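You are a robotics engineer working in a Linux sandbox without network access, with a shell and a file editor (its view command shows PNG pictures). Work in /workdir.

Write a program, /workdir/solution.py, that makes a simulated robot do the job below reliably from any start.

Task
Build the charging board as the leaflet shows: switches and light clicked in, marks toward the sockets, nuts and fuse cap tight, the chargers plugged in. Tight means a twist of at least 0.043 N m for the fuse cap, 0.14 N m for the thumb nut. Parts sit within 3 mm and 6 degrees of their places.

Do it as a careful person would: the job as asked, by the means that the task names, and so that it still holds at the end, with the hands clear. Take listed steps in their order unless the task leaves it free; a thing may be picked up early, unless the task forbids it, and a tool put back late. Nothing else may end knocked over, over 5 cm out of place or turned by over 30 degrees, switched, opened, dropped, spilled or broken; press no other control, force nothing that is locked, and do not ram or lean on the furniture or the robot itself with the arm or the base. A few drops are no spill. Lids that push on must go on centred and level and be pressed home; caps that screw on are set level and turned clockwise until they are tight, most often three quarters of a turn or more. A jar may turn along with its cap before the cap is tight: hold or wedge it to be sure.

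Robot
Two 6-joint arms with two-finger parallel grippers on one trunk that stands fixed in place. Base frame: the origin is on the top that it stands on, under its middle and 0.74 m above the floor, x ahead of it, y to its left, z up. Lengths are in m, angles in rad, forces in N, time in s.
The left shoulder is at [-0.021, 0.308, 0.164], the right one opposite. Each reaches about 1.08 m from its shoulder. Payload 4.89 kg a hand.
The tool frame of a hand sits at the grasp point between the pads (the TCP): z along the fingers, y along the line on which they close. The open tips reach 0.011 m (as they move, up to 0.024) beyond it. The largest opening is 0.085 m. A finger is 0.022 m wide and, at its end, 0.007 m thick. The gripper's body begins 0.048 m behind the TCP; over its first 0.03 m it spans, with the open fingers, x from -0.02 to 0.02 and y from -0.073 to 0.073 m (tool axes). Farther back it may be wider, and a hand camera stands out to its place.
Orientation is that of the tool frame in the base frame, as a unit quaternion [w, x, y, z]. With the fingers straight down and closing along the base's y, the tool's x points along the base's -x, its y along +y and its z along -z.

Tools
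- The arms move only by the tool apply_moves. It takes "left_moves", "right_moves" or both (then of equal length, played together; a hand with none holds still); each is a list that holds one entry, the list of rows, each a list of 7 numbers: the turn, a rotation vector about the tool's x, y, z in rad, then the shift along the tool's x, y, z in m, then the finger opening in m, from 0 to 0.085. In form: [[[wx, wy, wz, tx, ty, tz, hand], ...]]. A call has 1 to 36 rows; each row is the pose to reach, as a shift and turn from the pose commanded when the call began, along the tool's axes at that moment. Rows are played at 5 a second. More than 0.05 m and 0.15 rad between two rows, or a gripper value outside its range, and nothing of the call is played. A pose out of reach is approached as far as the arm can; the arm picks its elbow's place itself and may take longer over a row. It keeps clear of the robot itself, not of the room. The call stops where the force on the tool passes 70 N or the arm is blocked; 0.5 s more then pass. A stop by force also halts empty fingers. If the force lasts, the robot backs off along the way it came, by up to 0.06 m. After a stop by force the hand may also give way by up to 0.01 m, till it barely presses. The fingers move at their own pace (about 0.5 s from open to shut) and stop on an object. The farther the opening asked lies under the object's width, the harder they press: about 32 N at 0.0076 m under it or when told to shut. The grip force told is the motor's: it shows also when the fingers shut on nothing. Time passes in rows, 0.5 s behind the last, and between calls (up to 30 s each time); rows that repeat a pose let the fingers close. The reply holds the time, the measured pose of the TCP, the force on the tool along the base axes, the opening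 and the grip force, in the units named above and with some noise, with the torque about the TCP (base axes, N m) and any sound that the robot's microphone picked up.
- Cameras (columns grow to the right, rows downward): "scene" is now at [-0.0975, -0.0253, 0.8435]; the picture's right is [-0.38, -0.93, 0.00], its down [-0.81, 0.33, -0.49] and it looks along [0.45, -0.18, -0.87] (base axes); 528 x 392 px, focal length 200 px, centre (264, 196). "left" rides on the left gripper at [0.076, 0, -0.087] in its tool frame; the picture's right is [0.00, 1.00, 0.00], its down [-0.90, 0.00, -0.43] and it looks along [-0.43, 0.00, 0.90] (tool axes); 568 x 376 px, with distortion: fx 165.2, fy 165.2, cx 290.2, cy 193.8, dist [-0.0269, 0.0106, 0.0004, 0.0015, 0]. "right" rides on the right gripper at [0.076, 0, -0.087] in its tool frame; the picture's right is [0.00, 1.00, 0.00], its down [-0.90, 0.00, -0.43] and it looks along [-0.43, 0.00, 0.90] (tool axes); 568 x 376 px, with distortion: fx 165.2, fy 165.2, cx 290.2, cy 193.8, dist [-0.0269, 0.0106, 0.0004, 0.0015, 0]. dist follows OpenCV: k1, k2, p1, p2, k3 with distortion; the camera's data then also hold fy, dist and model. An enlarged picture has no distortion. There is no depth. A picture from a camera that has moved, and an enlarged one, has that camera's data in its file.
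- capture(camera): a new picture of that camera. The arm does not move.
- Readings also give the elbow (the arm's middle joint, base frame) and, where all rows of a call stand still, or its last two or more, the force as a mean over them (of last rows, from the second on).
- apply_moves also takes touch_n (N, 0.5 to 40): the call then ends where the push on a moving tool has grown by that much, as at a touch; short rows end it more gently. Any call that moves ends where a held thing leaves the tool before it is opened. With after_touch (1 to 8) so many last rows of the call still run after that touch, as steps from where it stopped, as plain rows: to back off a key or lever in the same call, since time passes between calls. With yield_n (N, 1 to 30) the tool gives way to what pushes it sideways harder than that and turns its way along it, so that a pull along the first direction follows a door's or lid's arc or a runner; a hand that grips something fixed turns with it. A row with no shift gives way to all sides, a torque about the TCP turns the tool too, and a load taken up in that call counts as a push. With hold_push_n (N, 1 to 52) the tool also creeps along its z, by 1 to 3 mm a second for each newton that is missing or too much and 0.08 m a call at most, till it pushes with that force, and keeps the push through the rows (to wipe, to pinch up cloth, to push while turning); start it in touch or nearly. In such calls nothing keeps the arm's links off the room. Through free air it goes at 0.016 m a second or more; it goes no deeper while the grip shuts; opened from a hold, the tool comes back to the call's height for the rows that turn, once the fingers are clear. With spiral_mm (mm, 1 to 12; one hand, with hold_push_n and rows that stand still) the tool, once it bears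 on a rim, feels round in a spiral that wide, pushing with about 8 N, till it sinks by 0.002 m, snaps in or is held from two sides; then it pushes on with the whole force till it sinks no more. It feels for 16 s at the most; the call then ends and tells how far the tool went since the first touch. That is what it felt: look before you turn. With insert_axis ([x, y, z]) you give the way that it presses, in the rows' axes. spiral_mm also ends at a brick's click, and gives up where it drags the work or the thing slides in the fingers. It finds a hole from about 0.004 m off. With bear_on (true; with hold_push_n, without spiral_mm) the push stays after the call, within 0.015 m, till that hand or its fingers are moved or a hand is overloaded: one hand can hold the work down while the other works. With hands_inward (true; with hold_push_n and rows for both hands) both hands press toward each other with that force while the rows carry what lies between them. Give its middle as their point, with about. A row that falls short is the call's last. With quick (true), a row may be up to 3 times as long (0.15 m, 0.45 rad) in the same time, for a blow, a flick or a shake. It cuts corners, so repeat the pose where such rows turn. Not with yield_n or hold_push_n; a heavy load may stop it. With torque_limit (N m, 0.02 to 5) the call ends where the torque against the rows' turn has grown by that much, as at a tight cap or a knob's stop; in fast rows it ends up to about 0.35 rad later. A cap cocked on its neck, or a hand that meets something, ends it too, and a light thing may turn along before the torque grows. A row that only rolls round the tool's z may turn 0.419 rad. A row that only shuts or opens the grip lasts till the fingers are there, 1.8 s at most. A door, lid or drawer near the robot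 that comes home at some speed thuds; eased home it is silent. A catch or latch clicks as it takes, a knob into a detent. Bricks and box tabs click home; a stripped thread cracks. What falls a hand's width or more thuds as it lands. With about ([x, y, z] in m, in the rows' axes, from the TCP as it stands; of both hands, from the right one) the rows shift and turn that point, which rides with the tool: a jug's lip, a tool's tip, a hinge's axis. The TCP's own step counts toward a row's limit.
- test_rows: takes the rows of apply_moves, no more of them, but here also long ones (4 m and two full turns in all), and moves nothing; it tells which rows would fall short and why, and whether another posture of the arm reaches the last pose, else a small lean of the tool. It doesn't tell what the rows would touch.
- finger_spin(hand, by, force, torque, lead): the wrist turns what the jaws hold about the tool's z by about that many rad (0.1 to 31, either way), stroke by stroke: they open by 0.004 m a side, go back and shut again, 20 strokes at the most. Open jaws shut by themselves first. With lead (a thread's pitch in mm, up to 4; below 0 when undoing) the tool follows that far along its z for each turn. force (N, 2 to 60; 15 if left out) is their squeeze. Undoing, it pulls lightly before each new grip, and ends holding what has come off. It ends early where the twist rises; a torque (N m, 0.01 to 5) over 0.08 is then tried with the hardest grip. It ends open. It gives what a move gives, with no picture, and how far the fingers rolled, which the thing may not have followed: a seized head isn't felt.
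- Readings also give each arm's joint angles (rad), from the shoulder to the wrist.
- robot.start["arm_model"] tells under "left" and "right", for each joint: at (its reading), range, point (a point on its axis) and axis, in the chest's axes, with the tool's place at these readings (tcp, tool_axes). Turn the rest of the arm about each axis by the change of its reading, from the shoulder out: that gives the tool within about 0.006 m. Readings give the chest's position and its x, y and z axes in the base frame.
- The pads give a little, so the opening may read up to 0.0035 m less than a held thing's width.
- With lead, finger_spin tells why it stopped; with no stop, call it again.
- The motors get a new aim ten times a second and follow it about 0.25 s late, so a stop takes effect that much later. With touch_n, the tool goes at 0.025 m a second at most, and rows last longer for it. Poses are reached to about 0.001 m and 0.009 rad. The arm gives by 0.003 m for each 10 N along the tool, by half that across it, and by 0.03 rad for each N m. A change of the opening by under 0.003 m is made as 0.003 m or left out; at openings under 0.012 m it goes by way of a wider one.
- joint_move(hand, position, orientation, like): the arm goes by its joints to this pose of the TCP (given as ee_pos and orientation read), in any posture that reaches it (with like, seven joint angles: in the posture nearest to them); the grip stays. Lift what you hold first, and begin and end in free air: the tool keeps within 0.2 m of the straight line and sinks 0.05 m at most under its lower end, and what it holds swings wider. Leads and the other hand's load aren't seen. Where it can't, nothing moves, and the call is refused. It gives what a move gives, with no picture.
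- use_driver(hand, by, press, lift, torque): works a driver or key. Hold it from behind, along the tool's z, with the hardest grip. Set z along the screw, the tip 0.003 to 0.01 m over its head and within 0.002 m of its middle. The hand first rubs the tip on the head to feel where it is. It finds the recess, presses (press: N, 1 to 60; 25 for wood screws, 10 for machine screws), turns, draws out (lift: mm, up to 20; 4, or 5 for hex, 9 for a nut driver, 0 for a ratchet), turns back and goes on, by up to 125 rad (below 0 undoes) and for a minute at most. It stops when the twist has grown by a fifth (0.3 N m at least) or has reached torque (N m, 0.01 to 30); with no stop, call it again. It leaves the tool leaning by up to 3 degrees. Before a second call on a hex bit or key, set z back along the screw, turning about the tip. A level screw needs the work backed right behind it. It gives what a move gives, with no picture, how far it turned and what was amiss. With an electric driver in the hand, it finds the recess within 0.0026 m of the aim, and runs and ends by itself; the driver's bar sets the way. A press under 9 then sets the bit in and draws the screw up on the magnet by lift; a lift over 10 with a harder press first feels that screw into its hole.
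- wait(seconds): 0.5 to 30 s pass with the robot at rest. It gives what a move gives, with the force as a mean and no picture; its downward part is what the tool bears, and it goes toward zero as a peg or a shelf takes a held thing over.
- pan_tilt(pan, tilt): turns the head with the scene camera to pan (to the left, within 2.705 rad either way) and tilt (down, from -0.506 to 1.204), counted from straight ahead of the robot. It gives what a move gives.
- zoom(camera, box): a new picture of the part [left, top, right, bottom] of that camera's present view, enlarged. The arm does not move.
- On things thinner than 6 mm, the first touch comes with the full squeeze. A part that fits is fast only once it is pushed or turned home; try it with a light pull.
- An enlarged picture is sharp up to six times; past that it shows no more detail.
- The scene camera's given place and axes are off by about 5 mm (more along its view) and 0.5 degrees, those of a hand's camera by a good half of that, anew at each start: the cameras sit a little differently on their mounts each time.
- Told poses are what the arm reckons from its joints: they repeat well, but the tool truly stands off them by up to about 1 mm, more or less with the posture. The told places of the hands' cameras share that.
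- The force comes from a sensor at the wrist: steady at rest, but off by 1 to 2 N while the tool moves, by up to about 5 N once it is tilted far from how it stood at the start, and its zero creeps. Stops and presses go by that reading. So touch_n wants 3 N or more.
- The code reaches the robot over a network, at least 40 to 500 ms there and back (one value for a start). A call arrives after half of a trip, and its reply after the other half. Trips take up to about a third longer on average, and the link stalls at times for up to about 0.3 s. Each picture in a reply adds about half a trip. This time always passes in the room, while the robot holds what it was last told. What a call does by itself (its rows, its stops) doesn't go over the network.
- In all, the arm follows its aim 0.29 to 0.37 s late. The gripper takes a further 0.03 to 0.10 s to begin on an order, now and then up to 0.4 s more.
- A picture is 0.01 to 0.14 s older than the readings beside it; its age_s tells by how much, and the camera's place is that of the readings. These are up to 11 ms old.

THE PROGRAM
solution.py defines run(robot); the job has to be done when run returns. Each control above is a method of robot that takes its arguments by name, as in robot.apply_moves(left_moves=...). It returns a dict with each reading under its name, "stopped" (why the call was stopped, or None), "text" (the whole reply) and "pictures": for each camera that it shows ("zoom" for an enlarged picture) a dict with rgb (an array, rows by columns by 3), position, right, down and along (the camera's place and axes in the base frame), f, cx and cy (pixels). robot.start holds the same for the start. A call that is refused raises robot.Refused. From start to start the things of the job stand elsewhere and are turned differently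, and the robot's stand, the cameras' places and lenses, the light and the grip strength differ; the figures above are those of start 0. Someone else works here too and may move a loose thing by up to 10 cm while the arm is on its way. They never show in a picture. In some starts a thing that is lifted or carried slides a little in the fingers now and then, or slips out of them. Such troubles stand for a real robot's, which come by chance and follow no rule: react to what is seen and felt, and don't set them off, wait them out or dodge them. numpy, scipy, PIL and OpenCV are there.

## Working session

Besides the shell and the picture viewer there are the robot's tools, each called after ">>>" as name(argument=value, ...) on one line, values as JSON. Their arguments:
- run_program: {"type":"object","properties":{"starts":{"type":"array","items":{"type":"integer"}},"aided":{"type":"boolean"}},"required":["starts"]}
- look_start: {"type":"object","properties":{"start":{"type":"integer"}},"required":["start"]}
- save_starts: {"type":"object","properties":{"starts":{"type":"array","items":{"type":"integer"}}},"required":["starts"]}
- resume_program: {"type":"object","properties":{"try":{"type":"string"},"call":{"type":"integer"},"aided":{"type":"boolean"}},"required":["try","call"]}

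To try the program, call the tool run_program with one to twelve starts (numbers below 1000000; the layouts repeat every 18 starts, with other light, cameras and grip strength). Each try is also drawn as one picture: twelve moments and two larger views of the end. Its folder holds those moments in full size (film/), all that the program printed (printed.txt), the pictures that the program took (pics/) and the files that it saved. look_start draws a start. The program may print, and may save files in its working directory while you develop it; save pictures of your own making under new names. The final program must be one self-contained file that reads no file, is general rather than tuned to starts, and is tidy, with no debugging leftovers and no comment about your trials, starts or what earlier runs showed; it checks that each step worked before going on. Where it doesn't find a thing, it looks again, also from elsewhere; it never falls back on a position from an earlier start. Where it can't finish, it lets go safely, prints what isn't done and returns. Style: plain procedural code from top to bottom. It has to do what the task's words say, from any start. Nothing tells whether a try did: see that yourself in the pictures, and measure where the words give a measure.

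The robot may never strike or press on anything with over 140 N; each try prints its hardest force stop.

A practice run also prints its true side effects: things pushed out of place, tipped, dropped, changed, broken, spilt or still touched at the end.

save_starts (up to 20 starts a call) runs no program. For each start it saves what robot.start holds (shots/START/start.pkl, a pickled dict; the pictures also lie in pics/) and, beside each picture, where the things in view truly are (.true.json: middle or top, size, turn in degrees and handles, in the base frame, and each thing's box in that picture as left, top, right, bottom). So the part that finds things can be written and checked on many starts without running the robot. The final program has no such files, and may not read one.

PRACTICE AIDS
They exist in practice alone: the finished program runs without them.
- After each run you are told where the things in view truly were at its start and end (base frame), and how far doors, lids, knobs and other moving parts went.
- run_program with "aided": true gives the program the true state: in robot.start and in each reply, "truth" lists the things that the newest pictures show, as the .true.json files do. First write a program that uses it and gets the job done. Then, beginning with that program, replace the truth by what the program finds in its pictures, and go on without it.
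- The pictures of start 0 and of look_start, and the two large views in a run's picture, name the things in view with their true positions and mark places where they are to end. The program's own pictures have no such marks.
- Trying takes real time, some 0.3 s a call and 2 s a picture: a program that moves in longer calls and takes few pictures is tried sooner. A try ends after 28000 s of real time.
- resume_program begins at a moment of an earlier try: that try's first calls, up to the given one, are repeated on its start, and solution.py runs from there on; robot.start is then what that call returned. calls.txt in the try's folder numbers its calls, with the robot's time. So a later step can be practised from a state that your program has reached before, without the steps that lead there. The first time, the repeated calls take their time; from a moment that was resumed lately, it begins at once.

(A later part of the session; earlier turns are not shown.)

```bash
cd /workdir && cat src/75_handling.py src/80_fitting.py src/90_run.py; cat dev/debug.py
```

```text
# ---------------------------------------------------------------- taking and setting down

NUDGE = 0.055


def look_at(thing, move):
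    """Bring a hand over a thing, for this move if there is one, and see how the thing lies; gives the hand, if it got there."""
    hand, goal = (move["hand"], move["pick"]) if move else best_view(middle_of(thing), 0.13)
    if hand not in state["adjusted"]:
        adjust_camera(hand)
    state["opening"][hand] = max(move["opening"], 0.045) if move else WIDEST
    if not get_over(hand, goal, 0.03 if move else 0):
        return None
    picture = inspect(hand, thing.get("on", thing))
    if not picture or ("on" in thing and support(picture, thing, state["things"]) < 0.5):
        missed = thing if picture else thing.get("on", thing)
        state["gone"].append(missed)
        lose(missed)
        find_missing(wide_view(hand), 6)
        raise RuntimeError(f"the {thing['kind']} is not where it was seen")
    return hand


def nudge(thing):
    """Push a thing that no grip reaches toward free room, with shut fingers."""
    middle, others, body = middle_of(thing), boxes_of(all_but(thing)), load_balls(thing["kind"], thing["T"])
    pushes = []
    for way, hand in product(drum(0, 0, (2000, 0))[::2], HANDS):
        gaps = box_gaps(np.array([body + (*way * k, 0) for k in np.linspace(0, NUDGE, 5)]), others + MAST, 0.08)
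        if gaps[1:].min() > min(gaps[0], 0.004) and inside_table(middle + NUDGE * way) > 0.06:
            behind = middle * (1, 1, 0) + way * (((outline(thing) - middle) @ way).min() - 0.022) + 0.009 * EZ
            starts = pointing(behind, tip_reach(0), (0, 0.45))
            room = hand_room(hand, starts, 0, boxes_of(state["things"]), 0.0)
            for T, room_ in zip(starts[room > 0], room[room > 0]):
                stroke = line(T, pose(way * (NUDGE + 0.012)) @ T)
                stances = postures(hand, stroke)
                room_ = min(room_, slack(hand, stances, hand_balls(0), others, stump(other(hand)), FINGER_ROOM).min())
                if room_ > 0:
                    cost = 3 * discomfort(room_) + 0.3 * effort(stances[0], posture(hand)) - 200 * gaps[-1] + 20 * T[2, 2]
                    pushes.append((cost + 10 * (hand not in state["adjusted"]), hand, T, stroke, way))
    if not pushes:
        raise RuntimeError(f"no grip is free on the {thing['kind']}")
    _, hand, start, stroke, way = min(pushes, key=lambda push: push[0])
    state["opening"][hand] = 0.0
    if get_over(hand, start):
        if lower(hand, start) < 0.003:
            play(hand, stroke, touch_n=8.0)
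            place(thing, pose(way * max((tool(hand) - start)[:3, 3] @ way - 0.012, 0)) @ thing["T"])
            play(hand, line(tool(hand), pose(-0.006 * way) @ tool(hand)))
        lift(hand, 0.04)


def get_ready(thing, move, seat):
    """Bring a hand right over a thing, with a fresh look at it; gives the move for which it is then ready."""
    for _ in range(8):
        hand = look_at(thing, move)
        move = plan(thing, seat)
        if hand and not move:
            nudge(thing)
            move = plan(thing, seat)
        elif move and move["hand"] == hand:
            distance, angle = apart(tool(hand), raised(move["pick"], tool(hand)[2, 3] - move["pick"][2, 3]))
            if distance < 0.02 and angle < 0.3:
                if accepted(hand, descent(hand, move["pick"])):
                    return move
                move = plan(thing, seat)
    raise RuntimeError(f"no hand gets at the {thing['kind']}")


def take_up(thing, move):
    """Grip the thing under the hand."""
    hand = move["hand"]
    state["opening"][hand] = move["opening"]
    if lower(hand, move["pick"]) > 0.003:
        lift(hand, 0.04)
        raise RuntimeError(f"something is in the way at the {thing['kind']}")
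    set_fingers(hand, 0)
    if not -0.004 < gap(hand) - move["width"] < 0.002:
        set_fingers(hand, move["opening"])
        lift(hand, 0.04)
        raise RuntimeError(f"the fingers missed the {thing['kind']}")
    grip = move["grip"].copy()
    grip[::2, 3] = (inverse(tool(hand)) @ move["pick"] @ grip)[::2, 3]
    if thing.pop("on", None):
        state["gone"].append(dict(thing))
    thing.update(grip=grip, T=tool(hand) @ grip, move=move)
    state["held"][hand] = thing
    fit([take(hand, outline(thing, 0.015))], [(thing, in_hand(hand, 0.0001, 0.004))], 0.002, all_but(thing))


def still_held(hand):
    return gap(hand) > 0.6 * state["held"][hand]["move"]["width"]


def let_go(hand, play_):
    """Open the fingers by so much and draw them up off the thing."""
    thing = state["held"].pop(hand)
    set_fingers(hand, max(thing["move"]["width"], gap(hand)) + play_)
    play(hand, line(tool(hand), raised(tool(hand), 0.045)))


def in_hand(hand, slide, swing):
    """The freedom of a held thing, which may have slid and swung between the pads; the fuse shows too little of that."""
    freedom = np.diag([max(slide, 0.002), 0.001, slide, 0.003, swing, 0.005]) @ np.kron(np.eye(2), tool(hand)[:3, :3].T)
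    return freedom[1:2] if state["held"][hand]["kind"] == "fuse" else freedom


def sight(hand, move):
    """Look at the held thing and at what it goes onto, and note how both truly lie."""
    thing, carrier = state["held"][hand], move["carrier"]
    picture = take(hand, np.vstack([outline(thing, 0.015), outline(dict(thing, T=end_pose(move)), 0.035)]))
    if not still_held(hand):
        raise RuntimeError(f"the {thing['kind']} has slipped out")
    before, others = thing["T"], all_but(thing)
    fit([picture], [(thing, in_hand(hand, 0.0001, 0.004))], 0.002, others)
    unslid, borne_out = thing["T"], support(picture, thing, others)
    if thing["kind"] != "fuse" and (apart(before, unslid)[0] > 0.001 or borne_out < 0.6):
        place(thing, before)
        place(thing, scan(picture, thing, in_hand(hand, 0.012, 0.35)[::2], 0.001, others))
        fit([picture], [(thing, in_hand(hand, 0.003, 0.1))], 0.002, others)
        if support(picture, thing, others) < borne_out + 0.05:
            place(thing, unslid)
    if carrier and not follow_up(picture, carrier, 0.004):
        if carrier is not board():
            lose(carrier)
        raise RuntimeError(f"the {carrier['kind']} is not where it was seen")


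def aim(move):
    """The tool's pose with which the held thing is where it is to end."""
    return end_pose(move) @ inverse(state["held"][move["hand"]]["grip"])


def set_down(move):
    """Carry the held thing to its resting place and leave it there."""
    hand = move["hand"]
    travel(hand, aim(move))
    sight(hand, move)
    if lower(hand, raised(aim(move), -0.002), 3.0) > 0.006:
        state["taken"].append(end_pose(move)[:3, 3])
        raise RuntimeError("the resting place is taken")
    thing = state["held"][hand]
    let_go(hand, 0.012)
    place(thing, end_pose(move))


def put_back(hand):
    """Leave what a hand holds where it was taken from, or else on what lies under it."""
    thing = state["held"][hand]
    spot_ = thing["move"]["pick"]
    try:
        if still_held(hand):
            travel(hand, spot_)
    except RuntimeError:
        spot_ = raised(tool(hand), -tool(hand)[2, 3])
    if still_held(hand):
        lower(hand, raised(spot_, -0.002), 3.0)
    if not still_held(hand):
        lose(thing)
    let_go(hand, 0.012)


# ---------------------------------------------------------------- fitting parts to the board

# For each part: how high over its seat it is clear of the board (mm), how high it stands once it has entered (mm),
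# and the push (N) that takes it home.
FITS = {"socket": (18, 0, 8), "main switch": (18, 13.5, 25), "small switch": (18, 13.5, 25), "pilot light": (18, 13, 22),
        "cover": (18, 0, 8), "thumb nut": (10, 5.8, 4), "fuse": (9, 0, 4), "fuse cap": (13, 4.5, 4),
        **dict.fromkeys(CHARGERS, (22, 12.5, 30))}
CLICKING = ("main switch", "small switch", "pilot light") + CHARGERS
FUSE_DROP = 0.008


def height_left(move):
    """How far the held thing stands above its seat."""
    return tool(move["hand"])[2, 3] - aim(move)[2, 3]


def press(move, force, **options):
    """Push the held thing straight down, and note if it clicks."""
    hand = move["hand"]
    play(hand, [tool(hand)] * 10, hold_push_n=force, insert_axis=(-tool(hand)[2, :3]).tolist(), **options)
    move["clicked"] = "snap" in state["reply"]["text"] or move.get("clicked", False)


def enter(move, clear, entered):
    """Line the held thing up over its seat and feel it in."""
    hand = move["hand"]
    travel(hand, raised(aim(move), clear + 0.01))
    sight(hand, move)
    for spiral in (3, 4, 5):
        lower(hand, raised(aim(move), clear + 0.003))
        sight(hand, move)
        if apart(state["held"][hand]["grip"], move["grip"])[1] > 0.17:
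            raise RuntimeError("it has swung in the fingers")
        lower(hand, raised(aim(move), -0.003), 4.0)
        if entered + 0.002 < height_left(move) < clear + 0.003:
            press(move, 8, spiral_mm=spiral)
        if height_left(move) < entered + 0.002 and still_held(hand):
            return
        play(hand, line(tool(hand), raised(tool(hand), max(clear + 0.004 - height_left(move), 0.004))))
    raise RuntimeError("it does not go in")


def tighten(move, entered, pitch, lead, torque):
    """Screw the held thing down, the fingers centred on its thread; tells whether it came tight at the thread's end."""
    hand, home = move["hand"], end_pose(move) @ inverse(move["grip"])
    for _ in range(6):
        upright = turn(np.cross(EZ, tool(hand)[:3, 2])) @ tool(hand)[:3, :3]
        centred = pose(home[:3, 3] + max(entered - lead * MM * move.get("turns", 0), 0) * EZ, upright)
        distance, angle = apart(tool(hand), centred)
        if distance > 0.001 or angle > 0.025:
            set_fingers(hand, move["width"] + 0.01)
            play(hand, [centred] * 2)
        reply = call("finger_spin", hand=hand, by=12.0, force=20.0, torque=torque, lead=lead)
        state["opening"][hand] = gap(hand)
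        move["turns"] = move.get("turns", 0) + float(re.search(r"rolled: (-?[\d.]+)", reply["text"])[1]) / (2 * PI)
        if reply["stopped"]:
            return "rose to the torque" in reply["text"] and move["turns"] * pitch * MM > 0.6 * entered
    return False


def standing_proud(hand, thing, seat):
    """Look at a part on the board: how far its highest point is over its place, or None if it is not seen there."""
    base = board()
    play(hand, line(tool(hand), raised(tool(hand), 0.01)) * 3, 0.06)
    place(thing, base["T"] @ seat)
    picture = take(hand, outline(thing, 0.03))
    follow_up(picture, base, 0.002)
    place(thing, base["T"] @ seat)
    trial = dict(thing, T=scan(picture, thing, np.array([[0, 0, 0.016, 0, 0, 0]]), 0.0005, all_but(thing)))
    tilt = min(0.01, 0.0004 / MODELS[thing["kind"]]["radius"])
    fit([picture], [(trial, np.diag([0.0003, 0.0003, 0.005, tilt, tilt, tilt]))], 0.002, all_but(thing))
    if support(picture, trial, all_but(thing)) < 0.5:
        return None
    return (outline(trial) - outline(thing))[:, 2].max()


def grip_again(thing, move, height):
    """Take hold of a part that stands this high over its seat."""
    hand = move["hand"]
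    state["opening"][hand] = move["width"] + RELEASE
    lower(hand, raised(end_pose(move) @ inverse(move["grip"]), height))
    set_fingers(hand, 0)
    thing["grip"], state["held"][hand] = move["grip"], thing


def fit_in(move):
    """Bring the held thing to its seat and push or screw it home; tells whether it is felt, heard or seen to be there."""
    hand = move["hand"]
    thing = state["held"][hand]
    kind = thing["kind"]
    clear, entered, force = np.array(FITS[kind]) * (MM, MM, 1)
    enter(move, clear, entered)
    felt = False
    for harder in (1, 1.3, 1.6):
        press(move, force * harder)
        left = max(height_left(move), 0)
        felt |= tighten(move, entered, *THREADS[kind]) if kind in THREADS else move["clicked"] if kind in CLICKING else left < 0.002
        let_go(hand, RELEASE)
        proud = standing_proud(hand, thing, raised(move["target"], -FUSE_DROP * (kind == "fuse")))
        seen = proud is not None and proud < 0.002
        if felt and (seen or proud is None or kind == "fuse") or harder == 1.6:
            break
        grip_again(thing, move, left if proud is None else max(proud, 0))
    thing["on"] = board()
    return felt or (seen and kind not in THREADS)


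# ---------------------------------------------------------------- the job

# The leaflet's steps: each part and where the hand leaves it on the base (mm).
STEPS = [("socket", (x, 33, 18)) for x in COLUMNS] + [("main switch", (-112, -37, 18))]
STEPS += [("small switch", (x, -37, 18)) for x in COLUMNS] + [("pilot light", (-157, -45, 18)), ("cover", (0, 0, 36))]
STEPS += [("thumb nut", (x, y, 44)) for x, y in STUDS] + [("fuse", (*HOLDER, 40)), ("fuse cap", (*HOLDER, 45))]
STEPS += [(kind, (x, 33, 48)) for kind, x in zip(CHARGERS + CHARGERS[::-1], COLUMNS)]


def attempt(action, *arguments):
    """What the action gives; or None if it runs into trouble, and the hands are then emptied."""
    try:
        return action(*arguments)
    except (RuntimeError, state["robot"].Refused) as trouble:
        print(f"  trouble: {trouble}")
        for hand in list(state["held"]):
            put_back(hand)
        return None


def choose(kind, seat):
    """The loose thing of this kind to take next, and its first move if one is free."""
    things = sorted(loose(kind), key=lambda thing: thing.get("tries", 0) + np.linalg.norm(thing["T"][:3, 3] - board()["T"][:3, 3]))
    for thing in things:
        move = plan(thing, seat)
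        if move:
            return thing, move
    return things[0], None


def bring_home(kind, seat):
    """Find such a part, turn it upright if need be, and fit it; tells whether it is in its seat."""
    if kind in CHARGERS:
        search("rack")
    if not search(kind):
        return False
    thing, move = choose(kind, seat)
    thing["tries"] = thing.get("tries", 0) + 1
    for _ in range(4):
        move = get_ready(thing, move, seat)
        take_up(thing, move)
        if move["final"]:
            return fit_in(move)
        set_down(move)
        move = plan(thing, seat)
    raise RuntimeError(f"the {kind} does not come upright")


def do_step(kind, seat):
    """Fit one part, looking over the table anew if that keeps going wrong; tells whether it worked."""
    print(f"{kind} at {seat[:2]} mm")
    for tries in range(10):
        if tries % 3 == 0:
            state["barred"] = {hand: [] for hand in HANDS}
        if tries % 3 == 2:
            attempt(survey)
        outcome = attempt(bring_home, kind, shift(*MM * np.array(seat)))
        if outcome is not None:
            return outcome
    return False


def run(robot):
    begin(robot)
    left = list(STEPS)
    if search("base"):
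        while left and do_step(*left[0]):
            left.pop(0)
    for hand in HANDS:
        attempt(back_off, hand)
    print("not done: " + ", ".join(kind for kind, _ in left) if left else "the board is built")


# ---------------------------------------------------------------- dev hooks
import pickle, time, copy, traceback
np.set_printoptions(precision=4, suppress=True, linewidth=170)
DEV = {"n": 0, "t0": time.time(), "truth": {}}
_call = call
def call(control, **arguments):
    t = time.time()
    r = _call(control, **arguments)
    short = {k: (len(v[0]) if k.endswith("_moves") else v) for k, v in arguments.items()}
    extra = ""
    for h in HANDS:
        if (h + "_moves" in arguments or arguments.get("hand") == h) and control != "test_rows":
            extra = f"p={np.array(r[h+'_ee_pos'])} F={r[h+'_contact_force']} M={r[h+'_moment']} o={r[h+'_opening']} g={r[h+'_gripper_force']}"
    known = ("time_s", "left_", "right_", "chest", "head")
    words = " | ".join(l for l in r["text"].splitlines() if l.strip() and not l.startswith(known) and "joints allow a turn" not in l)
    DEV["n"] += 1
    with open("log.txt", "a") as f:
        f.write(f"[{DEV['n']}] t={r['time_s']} real={time.time()-DEV['t0']:.0f} {control} {short} {extra} {'STOP '+str(r['stopped']) if r['stopped'] else ''} {words[:700] if control not in ('zoom','capture') else ''}\n")
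    if r.get("truth"):
        DEV["truth_now"] = r["truth"]
    return r
def note(*a):
    with open("log.txt", "a") as f:
        print("   ", *a, file=f)
def dump(name, **what):
    st = {k: v for k, v in state.items() if k not in ("robot", "reply", "overview")}
    st["reply"] = {k: v for k, v in state["reply"].items() if k != "pictures"}
    def slim(p):
        return dict(p, root=None, rgb=cv2.imencode(".png", np.clip(p["rgb"], 0, 255).round().astype(np.uint8))[1], robot=cv2.imencode(".png", (p["robot"] * 5000).astype(np.uint16))[1], tones=None, grain=None)
    what = {k: slim(v) if isinstance(v, dict) and "rgb" in v else v for k, v in what.items()}
    pickle.dump(dict(what, state=st, truth=DEV.get("truth_now")), open(name + ".pkl", "wb"))

def rel(T, to=None):
    L = T if to is None else inverse(to) @ T
    return f"{(L[:3,3]*1e3).round(2)} rot {np.degrees(turn_vector(L)).round(2)}"
def draw(p, things=None):
    im = np.clip(p["rgb"], 0, 255).astype(np.uint8).copy()
    im = cv2.resize(im, None, fx=1.5, fy=1.5, interpolation=cv2.INTER_CUBIC)
    for t in (state["things"] if things is None else things):
        P, _, st = visible_edges(p, t, state["things"], most=1500)
        for (u, v), s in zip(project(p, carry(t["T"], P)), st):
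            cv2.circle(im, (int(round((u + .5) * 1.5 - .5)), int(round((v + .5) * 1.5 - .5))), 0, (0, 255, 0) if np.linalg.norm(s) > 1.5 else (255, 0, 255), -1)
    return im
def show(name, p=None):
    t = time.process_time()
    cv2.imwrite(f"{DEV['n']:04d}_{name}.jpg", draw(DEV["picture"] if p is None else p)[..., ::-1])
_take = take
def take(hand, points):
    DEV["picture"] = _take(hand, points)
    return DEV["picture"]
_inspect = inspect
def inspect(hand, thing):
    before = thing["T"]; st = copy.deepcopy(state["things"]); DEV["picture"] = None
    ok = _inspect(hand, thing)
    note("inspect", thing["kind"], bool(ok), "at", middle_of(thing), "up", thing["T"][2, :3].round(1), "moved", rel(thing["T"], before), "sup %.2f" % support(DEV["picture"], thing, state["things"]))
    show("inspect"); dump(f"{DEV['n']:04d}_inspect", picture=DEV["picture"], before=st, index=[t is thing for t in state["things"]].index(True))
    return ok
_sight = sight
def sight(hand, move):
    thing = state["held"][hand]; g = thing["grip"]; c = move["carrier"] and move["carrier"]["T"]; st = copy.deepcopy(state["things"])
    try:
        return _sight(hand, move)
    finally:
        note("sight", thing["kind"], "in hand", rel(thing["grip"] @ inverse(g), None), "sup %.2f" % support(DEV["picture"], thing, state["things"]),
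             "" if c is None else "carrier moved " + rel(move["carrier"]["T"], c) + " sup %.2f" % support(DEV["picture"], move["carrier"], state["things"]))
        show("sight"); dump(f"{DEV['n']:04d}_sight", picture=DEV["picture"], before=st, move=move)
_plan = plan
def plan(thing, seat):
    t = time.process_time(); m = _plan(thing, seat)
    note("plan", thing["kind"], middle_of(thing), "%.1fs" % (time.process_time() - t), m and (m["hand"], "FINAL" if m["final"] else end_pose(m)[:3, 3].round(3).tolist(), "tilt %.0f" % np.degrees(np.arccos(-m["pick"][2, 2].clip(-1, 1))), "up then %.0f" % end_pose(m)[2, 2], "w %.0f o %.0f cost %.1f" % (m["width"] * 1e3, m["opening"] * 1e3, m["cost"])))
    return m
_adjust = adjust_camera
def adjust_camera(hand):
    _adjust(hand)
    note("mount", hand, rel(state["mount"][hand]), "scene", rel(state["mount"]["scene"]), "base", rel(of_kind("base")[0]["T"]))
    show("adjust")
_survey = survey
def survey():
    _survey()
    note("survey missing", {k: COUNTS[k] - len(of_kind(k)) for k in COUNTS if len(of_kind(k)) < COUNTS[k]})
    show("survey", state["overview"]); dump(f"{DEV['n']:04d}_survey", picture=state["overview"])
def checkpoint(name):
    st = {k: v for k, v in state.items() if k not in ("robot", "reply")}
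    st["overview"] = dict(st["overview"], rgb=None, root=None, tones=None, grain=None, robot=st["overview"]["robot"].astype(np.float16)) if state["adjusted"] else st["overview"]
    st["reply"] = {k: v for k, v in state["reply"].items() if k != "pictures"}
    pickle.dump(dict(state=st, n=DEV["n"], pictures=state["robot"].start["pictures"]), open(f"cp_{name}.pkl", "wb")); note("CHECKPOINT", name, "call", DEV["n"])
def resume(robot, f):
    d = pickle.load(open(f, "rb")); state.update(d["state"]); state["robot"] = robot; DEV["n"] = d["n"]
    robot.start["pictures"] = d["pictures"]; state["overview"]["robot"] = np.float32(state["overview"]["robot"])
_fit = fit
def fit(pictures, loose, error, others, mount=0.0):
    if mount and len(pictures) > 1:
        dump(f"{DEV['n']:04d}_bundle", **{f"p{i}": p for i, p in enumerate(pictures)})
    _fit(pictures, loose, error, others, mount)

def true_near(thing):
    c = [t for t in DEV.get("truth_now") or [] if t["name"].split()[-1] in thing["kind"] or t["name"].split()[0] in thing["kind"]]
    if not c: return ""
    t = min(c, key=lambda t: np.linalg.norm(t["centre"] - middle_of(thing)))
    return f"TRUE d={((t['centre'] - middle_of(thing)) * 1e3).round(1)} z={t['foot_top_z']} tilt={t['tilt']}"
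_proud = standing_proud
def standing_proud(hand, thing, seat):
    r = _proud(hand, thing, seat)
    note("proud", thing["kind"], r and round(r * 1e3, 1), "sup %.2f" % support(DEV["picture"], thing, state["things"]), true_near(thing))
    show("done"); dump(f"{DEV['n']:04d}_done", picture=DEV["picture"], index=[t is thing for t in state["things"]].index(True), seat=seat)
    return r
_press = press
def press(m, force, **options):
    r = _press(m, force, **options)
    note("off", rel(state["held"][m["hand"]]["T"], end_pose(m)))
    return r
_lower = lower
def lower(hand, goal, touch=5.0):
    r = _lower(hand, goal, touch)
    if hand in state["held"] and state["reply"]["stopped"]:
        note("off", rel(state["held"][hand]["T"], end_pose(state["held"][hand]["move"])))
    return r
_take_up = take_up
def take_up(thing, m):
    _take_up(thing, m)
    note("took", thing["kind"], "in hand", rel(thing["grip"] @ inverse(m["grip"])), "sup %.2f" % support(DEV["picture"], thing, state["things"]), true_near(thing))
    show("took"); dump(f"{DEV['n']:04d}_took", picture=DEV["picture"])
_find_missing = find_missing
def find_missing(picture, tries):
    n = list(state["things"]); _find_missing(picture, tries)
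    if picture["camera"] != "scene":
        note("found", [(t["kind"], middle_of(t).round(3).tolist()) for t in state["things"] if not any(t is o for o in n)])
        show("wide", picture); dump(f"{DEV['n']:04d}_wide", picture=picture, before=n)
_print = print
def print(*a, **k):
    _print(*a, **k)
    if not k: note("PRINT", *a)
_do_step = do_step
def do_step(*step):
    i = STEPS.index(step); note("STEP", i, step); checkpoint(str(i))
    try:
        return _do_step(*step)
    except Exception:
        note("CRASH", traceback.format_exc()); raise
_nudge = nudge
def nudge(thing):
    a = middle_of(thing); dump(f"{DEV['n']:04d}_nudge", index=[t is thing for t in state["things"]].index(True)); _nudge(thing); note("nudged", thing["kind"], a, middle_of(thing))
```

```bash
cd /workdir && cat tmp/lg.sh; cat tmp/t27.py; export OMP_NUM_THREADS=1 OPENBLAS_NUM_THREADS=1; python tmp/t27.py '021_*' | cut -c1-260
```

```text
#!/bin/bash
# compact log view: lg.sh run from to
awk -v a=${2:-1} -v b=${3:-99999} '/^\[[0-9]+\]/{n=substr($1,2)+0} n>=a && n<=b' /workdir/runs/$1/log.txt | grep -v -E "zoom|test_rows \{[^}]*\}   every|capture|CHECKPOINT" | sed -E "s/ real=[0-9]+//; s/apply_moves \{'(l|r)[a-z]+_moves': ([0-9]+)/\1\2/; s/'//g; s/ +/ /g; s/the commanded pose is now the measured one//g; s/STOP stopped in row ([0-9]+) \([a-z]+ hand\): the force on the tool changed by as much as was asked.*as the tool got/TOUCH row \1/; s/ M=\[[^]]*\]/${M:+&}/" | cut -c1-${W:-230} | head -${N:-80}
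import re,glob,sys,numpy as np
for run in sorted(glob.glob('runs/'+sys.argv[1])):
    L=open(run+'/log.txt').readlines(); out=''; last=''
    for l in L:
        m=re.match(r'\[(\d+)\] t=(\S+)',l)
        if m: n=int(m[1]); last=l
        if 'STEP' in l:
            print(out); out=run[5:].replace('start','')+' ['+str(n)+'] '+re.search(r"\('(.*?)'",l)[1]+':'
        m=re.match(r'\s+off \[(.*?)\] rot \[(.*?)\]',l)
        if m:
            t=np.array(m[1].split(),float); how='spiral' if 'spiral' in last else 'push' if 'hold_push' in last else 'touch'
            F=re.search(r'F=\[(.*?)\]',last); F=np.array(F[1].split(','),float)
            out+=f" {how}({t[0]:.1f},{t[1]:.1f},{t[2]:.1f}|{F[2]:.0f}N{' snap' if 'snap' in last else ''})"
        m=re.match(r'\s+proud .*? (\S+) sup (\S+)',l)
        if m: out+=f' PROUD {m[1]} s{m[2]}'
        if 'PRINT' in l: out+=' !'+l.split(':',1)[-1].strip()[-28:]
        if 'finger_spin' in l: out+=' spin'
    print(out)

021_38 [12] socket: !PRINT socket at (-60, 33) mm touch(0.4,0.5,0.3|0N) touch(0.3,0.5,0.0|1N) push(0.5,0.6,-0.1|6N) PROUD 0.3 s0.99
021_38 [69] socket: !PRINT socket at (0, 33) mm touch(-0.6,-0.6,0.2|1N) touch(0.6,1.4,-0.2|1N) push(0.6,1.6,-0.3|6N) PROUD -0.2 s0.94
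021_38 [100] socket: !PRINT socket at (60, 33) mm touch(0.5,0.7,0.4|1N) push(0.8,0.9,0.2|9N) PROUD -0.2 s1.00
021_38 [118] socket: !PRINT socket at (120, 33) mm touch(-1.0,0.4,0.2|1N) push(-0.9,0.6,0.1|8N) PROUD -0.1 s0.99
021_38 [136] main switch: !ain switch at (-112, -37) mm touch(0.7,0.5,13.4|-0N) push(0.4,0.2,-0.5|23N snap) PROUD -0.3 s1.00
021_38 [156] small switch: !mall switch at (-60, -37) mm touch(0.2,-0.9,1.2|1N) touch(-0.3,0.4,13.2|0N) push(-0.3,0.3,-0.3|22N snap) PROUD -0.2 s1.00
021_38 [193] small switch: ! small switch at (0, -37) mm touch(0.2,0.2,-0.4|2N) touch(-0.4,-0.2,0.8|2N) touch(0.6,0.2,12.9|1N) push(0.6,0.3,-0.5|25N snap) PROUD -0.1 s1.00
021_38 [239] small switch: !small switch at (60, -37) mm !the left arm finds no way touch(418.8,-165.2,11.5|0N) touch(-1.2,-0.3,0.3|2N) touch(-0.2,-0.1,12.2|0N) push(-0.1,0.2,0.1|23N snap) PROUD -0.3 s1.00
021_38 [287] small switch: !mall switch at (120, -37) mm touch(-0.3,1.1,0.8|2N) touch(-1.2,1.2,3.0|1N) touch(-0.1,0.4,12.1|0N) push(0.1,0.6,-0.2|23N snap) PROUD -0.3 s1.00
021_38 [386] pilot light: !ilot light at (-157, -45) mm touch(-0.1,-0.4,-0.2|1N) touch(0.1,0.8,-0.7|1N) touch(-0.1,-0.1,19.0|-0N) spiral(-1.2,-0.5,6.3|1N) push(-0.5,-0.5,0.7|22N snap) PROUD 0.7 s0.95
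021_38 [431] cover: !PRINT cover at (0, 0) mm touch(-0.8,0.1,0.1|-3N) push(-0.1,0.7,-0.3|4N) PROUD 3.7 s0.72 push(-0.5,0.2,3.9|11N) PROUD 3.5 s0.74 push(-0.6,-0.2,4.5|16N) PROUD 3.6 s0.60
021_38 [463] thumb nut: !NT thumb nut at (-159, 4) mm touch(-0.3,-0.1,5.1|-1N) push(-0.3,-0.1,5.1|3N) PROUD 4.9 s0.31
021_38 [481] thumb nut: !NT thumb nut at (159, -4) mm touch(-0.4,0.2,6.2|-0N) push(-0.4,0.2,6.2|6N) PROUD 5.3 s0.35
021_38 [499] fuse: !PRINT fuse at (-115, 33) mm push(0.1,0.1,-2.9|6N) PROUD -0.4 s0.88
021_38 [517] fuse cap: !NT fuse cap at (-115, 33) mm touch(-0.6,-0.2,4.0|1N) push(-0.6,-0.1,4.0|6N) spin spin PROUD -1.9 s0.67
021_38 [537] white charger: !hite charger at (-60, 33) mm touch(0.3,-0.7,-0.5|0N) touch(0.3,0.7,10.7|-3N) push(1.2,1.1,-1.0|27N snap) PROUD 0.3 s0.85
021_38 [568] black charger: ! black charger at (0, 33) mm touch(1.0,0.3,2.7|-1N) touch(-1.8,-0.6,14.2|-5N) push(-0.5,0.5,1.1|27N snap) PROUD 1.9 s0.77
021_38 [602] black charger: !black charger at (60, 33) mm touch(0.2,0.1,-0.8|-1N) touch(0.3,0.8,10.9|-4N) push(1.4,1.2,-0.6|27N snap) PROUD 0.0 s0.76
021_38 [633] white charger: !hite charger at (120, 33) mm touch(-0.0,1.6,-0.0|0N) touch(0.8,-0.1,-0.3|-0N) touch(0.8,0.8,11.5|-3N) push(1.2,0.7,-0.7|29N snap) PROUD 0.1 s0.97

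021_47 [12] socket: !PRINT socket at (-60, 33) mm touch(0.3,0.2,33.7|-1N) !the resting place is taken touch(-176.2,199.1,91.5|-4N) touch(0.1,0.9,-0.6|-0N) !the right arm finds no way !the left arm finds no way touch(4.7,30.6,-233.6|0N) touch(-0.7,0.4,-0.0|-0N)
021_47 [98] socket: !PRINT socket at (0, 33) mm touch(0.1,0.2,0.3|-0N) push(0.2,0.0,-0.1|8N) PROUD 0.7 s0.95
021_47 [116] socket: !PRINT socket at (60, 33) mm !ket is not where it was seen !ket is not where it was seen touch(-0.9,1.4,-0.1|1N) push(-0.7,1.5,-0.1|6N) PROUD 0.2 s1.00
021_47 [171] socket: !PRINT socket at (120, 33) mm !ket is not where it was seen !ket is not where it was seen !ket is not where it was seen !ket is not where it was seen !ket is not where it was seen !ED ('socket', (120, 33, 18))
021_47 [347] main switch: !ain switch at (-112, -37) mm touch(0.3,0.4,15.0|-1N) push(0.8,0.2,-1.8|26N snap) PROUD -0.6 s0.91
021_47 [370] small switch: !mall switch at (-60, -37) mm touch(0.4,-0.3,0.1|-2N) touch(-0.3,2.1,17.1|0N) spiral(-1.0,1.6,5.1|1N) push(-1.1,1.6,-0.6|26N snap) PROUD -0.3 s1.00
021_47 [406] small switch: ! small switch at (0, -37) mm touch(0.7,-0.7,0.4|6N) touch(-0.3,0.2,12.2|1N) push(-0.0,0.3,-0.3|22N snap) PROUD -0.3 s1.00
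021_47 [437] small switch: !small switch at (60, -37) mm touch(-0.1,0.3,8.8|-5N) !the resting place is taken touch(279.4,55.0,11.5|-0N) touch(-0.3,0.2,-0.1|0N) touch(0.2,-0.4,12.0|0N) push(0.7,-0.6,-0.2|24N snap) PROUD -0.5 s1.00
021_47 [513] small switch: !mall switch at (120, -37) mm !the left arm finds no way touch(678.4,362.2,11.1|-1N) !the left arm finds no way touch(487.9,594.5,10.9|-0N) !the left arm finds no way touch(140.6,243.8,11.0|-0N) !the left arm finds no way touch(678.8
021_47 [591] pilot light: !ilot light at (-157, -45) mm touch(0.0,-1.1,1.4|0N) touch(-0.2,0.4,-2.3|-3N) touch(0.9,-0.2,17.1|-0N) spiral(0.3,0.2,4.2|1N) push(0.7,0.4,-1.1|21N snap) PROUD 1.0 s0.88
021_47 [636] cover: !PRINT cover at (0, 0) mm touch(-0.4,-0.4,0.2|-2N) push(-0.1,-0.1,0.0|6N) PROUD -0.1 s0.78
021_47 [654] thumb nut: !NT thumb nut at (-159, 4) mm touch(-1.0,-1.5,-0.4|3N) touch(0.4,0.2,5.7|-1N) push(0.3,0.2,5.7|3N) PROUD 4.9 s0.33
021_47 [688] thumb nut: !NT thumb nut at (159, -4) mm touch(-0.4,0.3,5.7|1N) push(-0.3,0.3,5.7|3N) PROUD 5.6 s0.29
021_47 [706] fuse: !PRINT fuse at (-115, 33) mm push(0.5,-0.4,-2.6|3N) PROUD -0.4 s0.72
021_47 [724] fuse cap: !NT fuse cap at (-115, 33) mm touch(0.1,-0.0,4.0|1N) push(0.2,-0.0,4.0|4N) spin spin PROUD -0.3 s0.93
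021_47 [746] white charger: !hite charger at (-60, 33) mm touch(1.6,0.1,0.3|2N) touch(-0.2,0.5,10.5|-3N) push(0.1,1.6,-1.5|27N snap) PROUD 0.4 s0.96
021_47 [777] black charger: ! black charger at (0, 33) mm touch(-0.0,0.7,0.8|1N) touch(1.2,-0.2,-0.6|2N) touch(-1.3,1.9,22.9|1N) spiral(0.1,1.9,7.5|1N) push(0.8,2.0,-1.4|28N snap) PROUD -0.6 s0.36
021_47 [822] black charger: !black charger at (60, 33) mm touch(1.1,-1.3,0.6|2N) touch(-1.3,0.2,11.4|-3N) push(-0.4,0.3,-2.2|27N snap) PROUD 0.9 s0.44

021_48 [16] socket: !PRINT socket at (-60, 33) mm touch(0.3,-0.6,-0.3|1N) push(0.5,-0.7,-0.3|8N) PROUD 0.4 s0.98
021_48 [46] socket: !PRINT socket at (0, 33) mm !he fingers missed the socket touch(-0.3,-0.0,0.1|1N) push(0.1,-0.2,-0.0|7N) PROUD 0.2 s1.00
021_48 [73] socket: !PRINT socket at (60, 33) mm !pose is now the measured one touch(-1.0,1.1,-0.3|1N) push(-1.0,1.6,-0.5|9N) PROUD 0.3 s0.96
021_48 [135] socket: !PRINT socket at (120, 33) mm !ket is not where it was seen touch(-0.6,1.1,-0.2|1N) push(-0.4,1.3,-0.4|9N) PROUD 0.1 s0.99
021_48 [161] main switch: !ain switch at (-112, -37) mm touch(-0.1,0.8,12.0|0N) push(0.3,0.6,-0.5|26N snap) PROUD -0.5 s1.00
021_48 [179] small switch: !mall switch at (-60, -37) mm touch(-0.2,0.5,-0.6|3N) touch(-0.8,0.9,0.4|2N) touch(-1.3,1.5,11.5|0N) push(-1.5,1.4,-1.2|25N snap) PROUD -0.2 s1.00
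021_48 [223] small switch: ! small switch at (0, -37) mm touch(0.2,1.1,0.8|1N) touch(-0.1,0.9,-0.4|3N) touch(-0.2,0.1,12.6|0N) push(-0.3,0.2,-0.6|27N snap) PROUD -0.3 s1.00
021_48 [267] small switch: !small switch at (60, -37) mm touch(0.2,-1.1,1.0|1N) touch(1.1,-1.0,0.2|0N) touch(-0.7,0.0,19.8|-1N) spiral(-1.3,-0.4,7.3|0N) push(-1.4,-0.4,2.0|25N snap) PROUD -0.1 s1.00
021_48 [315] small switch: !mall switch at (120, -37) mm !the left arm finds no way touch(-251.3,602.9,11.3|2N) !the left arm finds no way touch(-68.4,211.1,11.3|2N) !the left arm finds no way touch(18.1,262.1,11.3|2N) !the left arm finds no way touch(16.5,262
021_48 [409] pilot light: !ilot light at (-157, -45) mm touch(-0.4,-0.4,-0.3|1N) touch(0.4,0.0,10.4|-3N) push(1.2,0.0,-0.7|21N snap) PROUD 0.7 s0.97
021_48 [443] cover: !PRINT cover at (0, 0) mm !pose is now the measured one !the left arm finds no way !and gets a view of the place !FAILED ('cover', (0, 0, 36))
021_48 [566] thumb nut: !NT thumb nut at (-159, 4) mm touch(0.8,0.4,5.6|1N) push(0.8,0.4,5.6|3N) PROUD 6.0 s0.29
021_48 [586] thumb nut: !NT thumb nut at (159, -4) mm touch(0.5,-0.0,5.3|1N) push(0.5,-0.0,5.3|5N) PROUD 5.3 s0.35
021_48 [604] fuse: !PRINT fuse at (-115, 33) mm !ase is not where it was seen touch(336.5,11.4,-27.6|-1N) !use is not where it was seen !ase is not where it was seen touch(336.9,11.7,-36.4|1N) !use is not where it was seen !use is not where it was seen !LED ('
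021_48 [680] fuse cap: !NT fuse cap at (-115, 33) mm touch(0.0,-0.1,3.8|-0N) push(0.0,-0.1,3.8|6N) spin spin PROUD -0.3 s0.94
021_48 [702] white charger: !hite charger at (-60, 33) mm touch(-0.6,0.1,-0.4|-1N) touch(-0.6,1.6,12.0|-2N) push(-0.3,1.5,-0.5|30N snap) PROUD 0.3 s0.83
021_48 [733] black charger: ! black charger at (0, 33) mm touch(-0.4,-0.2,0.6|2N) touch(-0.8,-0.8,11.9|-2N) push(-0.8,-0.0,-0.3|30N snap) PROUD 1.1 s0.82
021_48 [764] black charger: !black charger at (60, 33) mm touch(0.0,1.1,0.1|3N) touch(-1.1,-0.2,12.1|-2N) push(-0.8,0.2,-0.3|28N snap) PROUD 1.4 s0.81
021_48 [796] white charger: !hite charger at (120, 33) mm touch(0.8,-0.1,0.2|-0N) touch(-1.0,1.2,12.0|-3N) push(-0.6,1.4,-0.5|31N snap) PROUD -0.3 s0.80

021_50 [12] socket: !PRINT socket at (-60, 33) mm touch(0.1,-0.4,-0.1|1N) push(0.0,-0.1,-0.2|9N) PROUD 0.5 s0.94
021_50 [42] socket: !PRINT socket at (0, 33) mm touch(0.6,0.1,-0.1|1N) push(0.7,0.4,-0.3|8N) PROUD 0.3 s1.00
021_50 [60] socket: !PRINT socket at (60, 33) mm touch(1.3,-0.3,0.1|0N) push(1.5,0.0,-0.1|6N) PROUD -0.0 s0.83
021_50 [78] socket: !PRINT socket at (120, 33) mm touch(-0.6,0.8,-0.0|1N) push(-0.5,1.0,-0.2|9N) PROUD 0.2 s0.96
021_50 [96] main switch: !ain switch at (-112, -37) mm touch(-0.2,-0.4,12.5|-0N) push(-0.1,-0.3,-0.6|23N snap) PROUD -0.8 s1.00
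021_50 [114] small switch: !mall switch at (-60, -37) mm touch(0.0,-0.1,-0.4|1N) touch(0.7,0.8,12.4|-0N) push(0.4,0.5,-0.4|9N snap) PROUD -0.5 s1.00
021_50 [145] small switch: ! small switch at (0, -37) mm touch(-0.9,-0.3,-0.0|2N) touch(0.6,0.7,11.7|1N) push(0.5,0.5,-0.5|24N snap) PROUD -0.6 s1.00
021_50 [176] small switch: !small switch at (60, -37) mm touch(-0.3,0.3,-0.4|1N) touch(0.7,0.5,12.1|0N) push(0.5,0.6,-0.2|26N snap) PROUD -0.9 s1.00
021_50 [207] small switch: !mall switch at (120, -37) mm touch(-0.7,-0.4,-0.1|1N) touch(0.5,0.8,10.2|0N) push(0.6,0.9,-0.6|27N snap) PROUD -0.6 s1.00
021_50 [238] pilot light: !ilot light at (-157, -45) mm touch(-0.2,0.1,0.5|0N) touch(-0.1,0.1,-0.3|0N) touch(-0.6,-0.3,12.7|0N) push(-0.1,-0.3,-0.9|21N snap) PROUD 0.6 s0.96
021_50 [282] cover: !PRINT cover at (0, 0) mm touch(0.6,-0.1,-0.3|-2N) push(0.6,0.4,-0.4|5N) PROUD -0.7 s0.85
021_50 [300] thumb nut: !NT thumb nut at (-159, 4) mm touch(-0.4,-0.2,5.1|-1N) push(-0.4,-0.2,5.1|3N) PROUD 4.7 s0.29
021_50 [321] thumb nut: !NT thumb nut at (159, -4) mm touch(0.3,0.4,5.3|-2N) push(0.3,0.5,5.2|5N) PROUD 5.8 s0.32
021_50 [339] fuse: !PRINT fuse at (-115, 33) mm push(-0.4,-0.5,-2.8|6N) PROUD 0.2 s0.88
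021_50 [357] fuse cap: !NT fuse cap at (-115, 33) mm touch(-0.5,-0.4,3.8|0N) push(-0.6,-0.3,3.7|5N) spin spin PROUD -0.3 s0.88
021_50 [381] white charger: !hite charger at (-60, 33) mm touch(0.5,-0.5,-0.3|2N) touch(0.3,-0.5,10.9|-5N) push(0.1,0.5,-0.9|28N snap) PROUD 0.2 s0.84
021_50 [412] black charger: ! black charger at (0, 33) mm touch(-0.8,-0.4,-0.6|2N) touch(0.5,0.1,11.0|-4N) push(0.5,0.8,-0.1|29N snap) PROUD 1.0 s0.93
021_50 [444] black charger: !black charger at (60, 33) mm touch(0.1,-0.0,-0.6|2N) touch(0.8,0.4,12.5|-4N) push(0.9,0.8,-0.1|28N snap) PROUD 0.9 s0.99
021_50 [475] white charger: !hite charger at (120, 33) mm !ase is not where it was seen touch(-2.6,-413.6,-18.2|1N) touch(1.1,-0.2,11.5|-3N) push(1.3,0.3,-0.5|28N snap) PROUD -0.1 s0.74
```

```bash
cd /workdir && N=90 W=300 tmp/lg.sh 021_start48 443 570; ls runs/021_start48 | sed -n '1,400p' | grep -E "^0(4[4-9]|5[0-6]).*jpg"
```

```text
 proud pilot light 0.7 sup 0.97 TRUE d=[-0.2 1.6 -0.4] z=[0.018, 0.053] tilt=1
 STEP 10 (cover, (0, 0, 36))
 PRINT cover at (0, 0) mm
 plan cover [ 0.34 -0.0829 0.0105] 0.0s (right, FINAL, tilt 0, up then 1, w 12 o 28 cost 7.5)
[445] t=889.5 r14} p=[ 0.3372 -0.0853 0.0987] F=[0.4, 0.2, -0.2] o=0.0456 g=0.0 
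 inspect cover True at [ 0.3412 -0.0843 0.0105] up [0. 0. 1.] moved [ 1.88 -0.17 0. ] rot [ 0. 0. -0.03] sup 0.96
 plan cover [ 0.3412 -0.0843 0.0105] 0.1s (right, FINAL, tilt 0, up then 1, w 12 o 28 cost 6.2)
[448] t=895.0 r5, touch_n: 5.0} p=[ 0.338 -0.0873 0.0398] F=[0.5, 0.0, -0.1] o=0.0277 g=0.0 
[449] t=896.4 r1} p=[ 0.338 -0.0874 0.04 ] F=[0.6, -0.4, 0.3] o=0.0121 g=39.4 
 took cover in hand [ 0.12 -0.41 1.2 ] rot [-0.01 0.02 -0.06] sup 0.95 TRUE d=[-0.2 1.5 0.6] z=[0.0, 0.021] tilt=0
[452] t=900.4 r11} p=[ 0.2164 -0.1894 0.1231] F=[0.3, 0.2, -0.1] o=0.0 g=32.0 STOP stopped in row 11 (right hand): the held thing left the tool;  stopped in row 11 (right hand): the held thing left the tool; 
 PRINT trouble: the right arm did not arrive: stopped in row 11 (right hand): the held thing left the tool; 
[453] t=901.8 r1} p=[ 0.2162 -0.1895 0.1229] F=[0.2, 0.2, -0.5] o=0.0242 g=0.1 
[454] t=903.3 r3} p=[ 0.2157 -0.1895 0.1685] F=[0.4, -0.1, -0.4] o=0.0242 g=0.0 
[456] t=905.3 r3} p=[ 0.2197 -0.1858 0.1598] F=[0.2, 0.1, -0.7] o=0.085 g=0.1 
 found []
[458] t=908.6 pan_tilt {pan: -0.3471346989440566, tilt: 1.2} 
[460] t=911.9 l9} p=[0.3151 0.0832 0.5 ] F=[0.3, 0.5, -0.5] o=0.0257 g=0.1 
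[462] t=920.6 r36} p=[-0.4134 -0.7297 0.3521] F=[0.6, -0.4, -0.7] o=0.085 g=0.1 
 survey missing {cover: 1}
[474] t=930.0 pan_tilt {pan: -0.3302072679783345, tilt: 1.2} 
[476] t=931.8 l2} p=[0.3148 0.0834 0.4999] F=[0.1, 0.5, -0.4] o=0.0257 g=0.0 
[478] t=933.7 r2} p=[-0.4136 -0.7307 0.3501] F=[0.4, -0.2, -0.3] o=0.085 g=0.1 
 survey missing {cover: 1}
[491] t=945.3 l12} p=[ 0.3392 -0.2403 0.1599] F=[0.7, 0.9, 0.2] o=0.0846 g=0.0 
 found []
[494] t=955.8 r36} p=[ 0.6127 -0.2986 0.348 ] F=[-0.2, 0.3, -0.5] o=0.085 g=0.1 
[495] t=957.6 r4} p=[ 0.5717 -0.1801 0.3493] F=[0.3, -0.1, -0.5] o=0.085 g=0.0 
[497] t=960.5 l8} p=[ 0.2175 -0.4933 0.1402] F=[0.4, 0.7, 1.4] o=0.0846 g=0.0 
 found []
[500] t=968.6 l23} p=[0.313 0.2849 0.3498] F=[0.8, 0.1, -0.3] o=0.0846 g=0.0 
[502] t=975.3 r25} p=[ 0.1811 -0.975 0.3514] F=[0.6, 0.1, -0.5] o=0.085 g=0.1 
[504] t=981.1 l22} p=[-0.0177 -0.3332 0.138 ] F=[1.6, 0.4, 1.3] o=0.0846 g=0.1 
 found []
[507] t=988.0 r14} p=[-0.3646 -0.9905 0.3501] F=[0.7, -0.2, -0.8] o=0.085 g=0.1 
[509] t=992.7 l17} p=[ 0.34 -0.3986 0.1604] F=[0.5, 0.7, 0.3] o=0.0846 g=0.1 
 found []
[512] t=997.2 l7} p=[ 0.1798 -0.24 0.1595] F=[1.1, 0.3, -0.5] o=0.0846 g=0.0 
 found []
[515] t=1001.9 l9} p=[ 0.5006 -0.2401 0.1609] F=[0.1, 0.2, 0.1] o=0.0846 g=0.1 
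 found []
[518] t=1006.1 l7} p=[ 0.3406 -0.0794 0.1603] F=[0.8, 0.5, 0.1] o=0.0846 g=0.0 
 found []
[521] t=1010.9 l8} p=[ 0.2173 -0.333 0.1388] F=[0.4, 0.7, 1.1] o=0.0846 g=0.0 
 found []
[524] t=1014.7 l8} p=[ 0.5 -0.3241 0.1389] F=[0.8, 0.2, 1.4] o=0.0846 g=0.1 
 found []
[527] t=1019.3 l11} p=[ 0.1793 -0.0808 0.1601] F=[0.9, -0.4, -0.1] o=0.0846 g=0.1 
 found []
[530] t=1024.1 l9} p=[ 0.5004 -0.0792 0.1611] F=[0.3, 0.5, -0.1] o=0.0846 g=0.1 
 found []
[533] t=1029.6 l12} p=[ 0.3406 -0.4844 0.1383] F=[1.4, 0.5, 1.0] o=0.0846 g=0.0 
 found []
[536] t=1034.5 r8} p=[-0.5546 -0.7799 0.3503] F=[0.4, -0.2, -0.1] o=0.085 g=0.1 
[538] t=1038.5 l13} p=[ 0.0201 -0.2397 0.1599] F=[1.1, 0.4, -0.3] o=0.0846 g=0.1 
 found []
 PRINT trouble: the left arm finds no way
[541] t=1047.0 l16} p=[ 0.5841 -0.2408 0.1405] F=[0.8, 0.7, -0.3] o=0.0846 g=0.0 
 found []
[544] t=1050.5 l8} p=[ 0.4613 -0.4927 0.141 ] F=[1.4, 0.5, 0.8] o=0.0846 g=0.1 
 found []
[547] t=1055.5 l15} p=[0.3403 0.0794 0.1595] F=[0.5, 0.0, 0.0] o=0.0846 g=0.0 
 found []
[550] t=1060.1 l8} p=[ 0.0875 -0.0416 0.1415] F=[0.2, 0.7, 1.3] o=0.0846 g=0.1 
 found []
[553] t=1065.4 l15} p=[ 0.6197 -0.3352 0.1376] F=[0.9, 0.2, 1.1] o=0.0846 g=0.1 
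 found []
[556] t=1070.4 l15} p=[0.1798 0.0796 0.1614] F=[0.8, 0.3, 0.1] o=0.0846 g=0.0 
 found []
[559] t=1076.1 l12} p=[ 0.5933 -0.1193 0.1407] F=[0.6, 1.3, -0.9] o=0.0846 g=0.1 
 found []
 PRINT trouble: no hand gets a view of the place
[562] t=1085.1 r35} p=[ 0.6213 -0.6262 0.14 ] F=[-0.1, -0.7, -1.1] o=0.085 g=0.0 
 found []
[565] t=1088.8 r8} p=[ 0.3396 -0.721 0.1598] F=[0.5, 0.4, -0.6] o=0.085 g=0.0 
 found []
 PRINT FAILED (cover, (0, 0, 36))
 STEP 11 (thumb nut, (-159, 4, 44))
 PRINT thumb nut at (-159, 4) mm
 plan thumb nut [ 0.1903 -0.3317 0.0085] 0.0s (left, FINAL, tilt 0, up then 1, w 22 o 38 cost 10.8)
[568] t=1094.8 r18} p=[-0.2729 -0.6795 0.3513] F=[0.0, -0.2, -0.7] o=0.085 g=0.1 
[570] t=1100.5 l22} p=[ 0.1908 -0.332 0.0947] F=[0.7, 1.0, 0.1] o=0.0449 g=0.0 
0443_done.jpg
0446_inspect.jpg
0450_took.jpg
0457_wide.jpg
0473_survey.jpg
0489_survey.jpg
0492_wide.jpg
0498_wide.jpg
0505_wide.jpg
0510_wide.jpg
0513_wide.jpg
0516_wide.jpg
0519_wide.jpg
0522_wide.jpg
0525_wide.jpg
0528_wide.jpg
0531_wide.jpg
0534_wide.jpg
0539_wide.jpg
0542_wide.jpg
0545_wide.jpg
0548_wide.jpg
0551_wide.jpg
0554_wide.jpg
0557_wide.jpg
0560_wide.jpg
0563_wide.jpg
0566_wide.jpg
```

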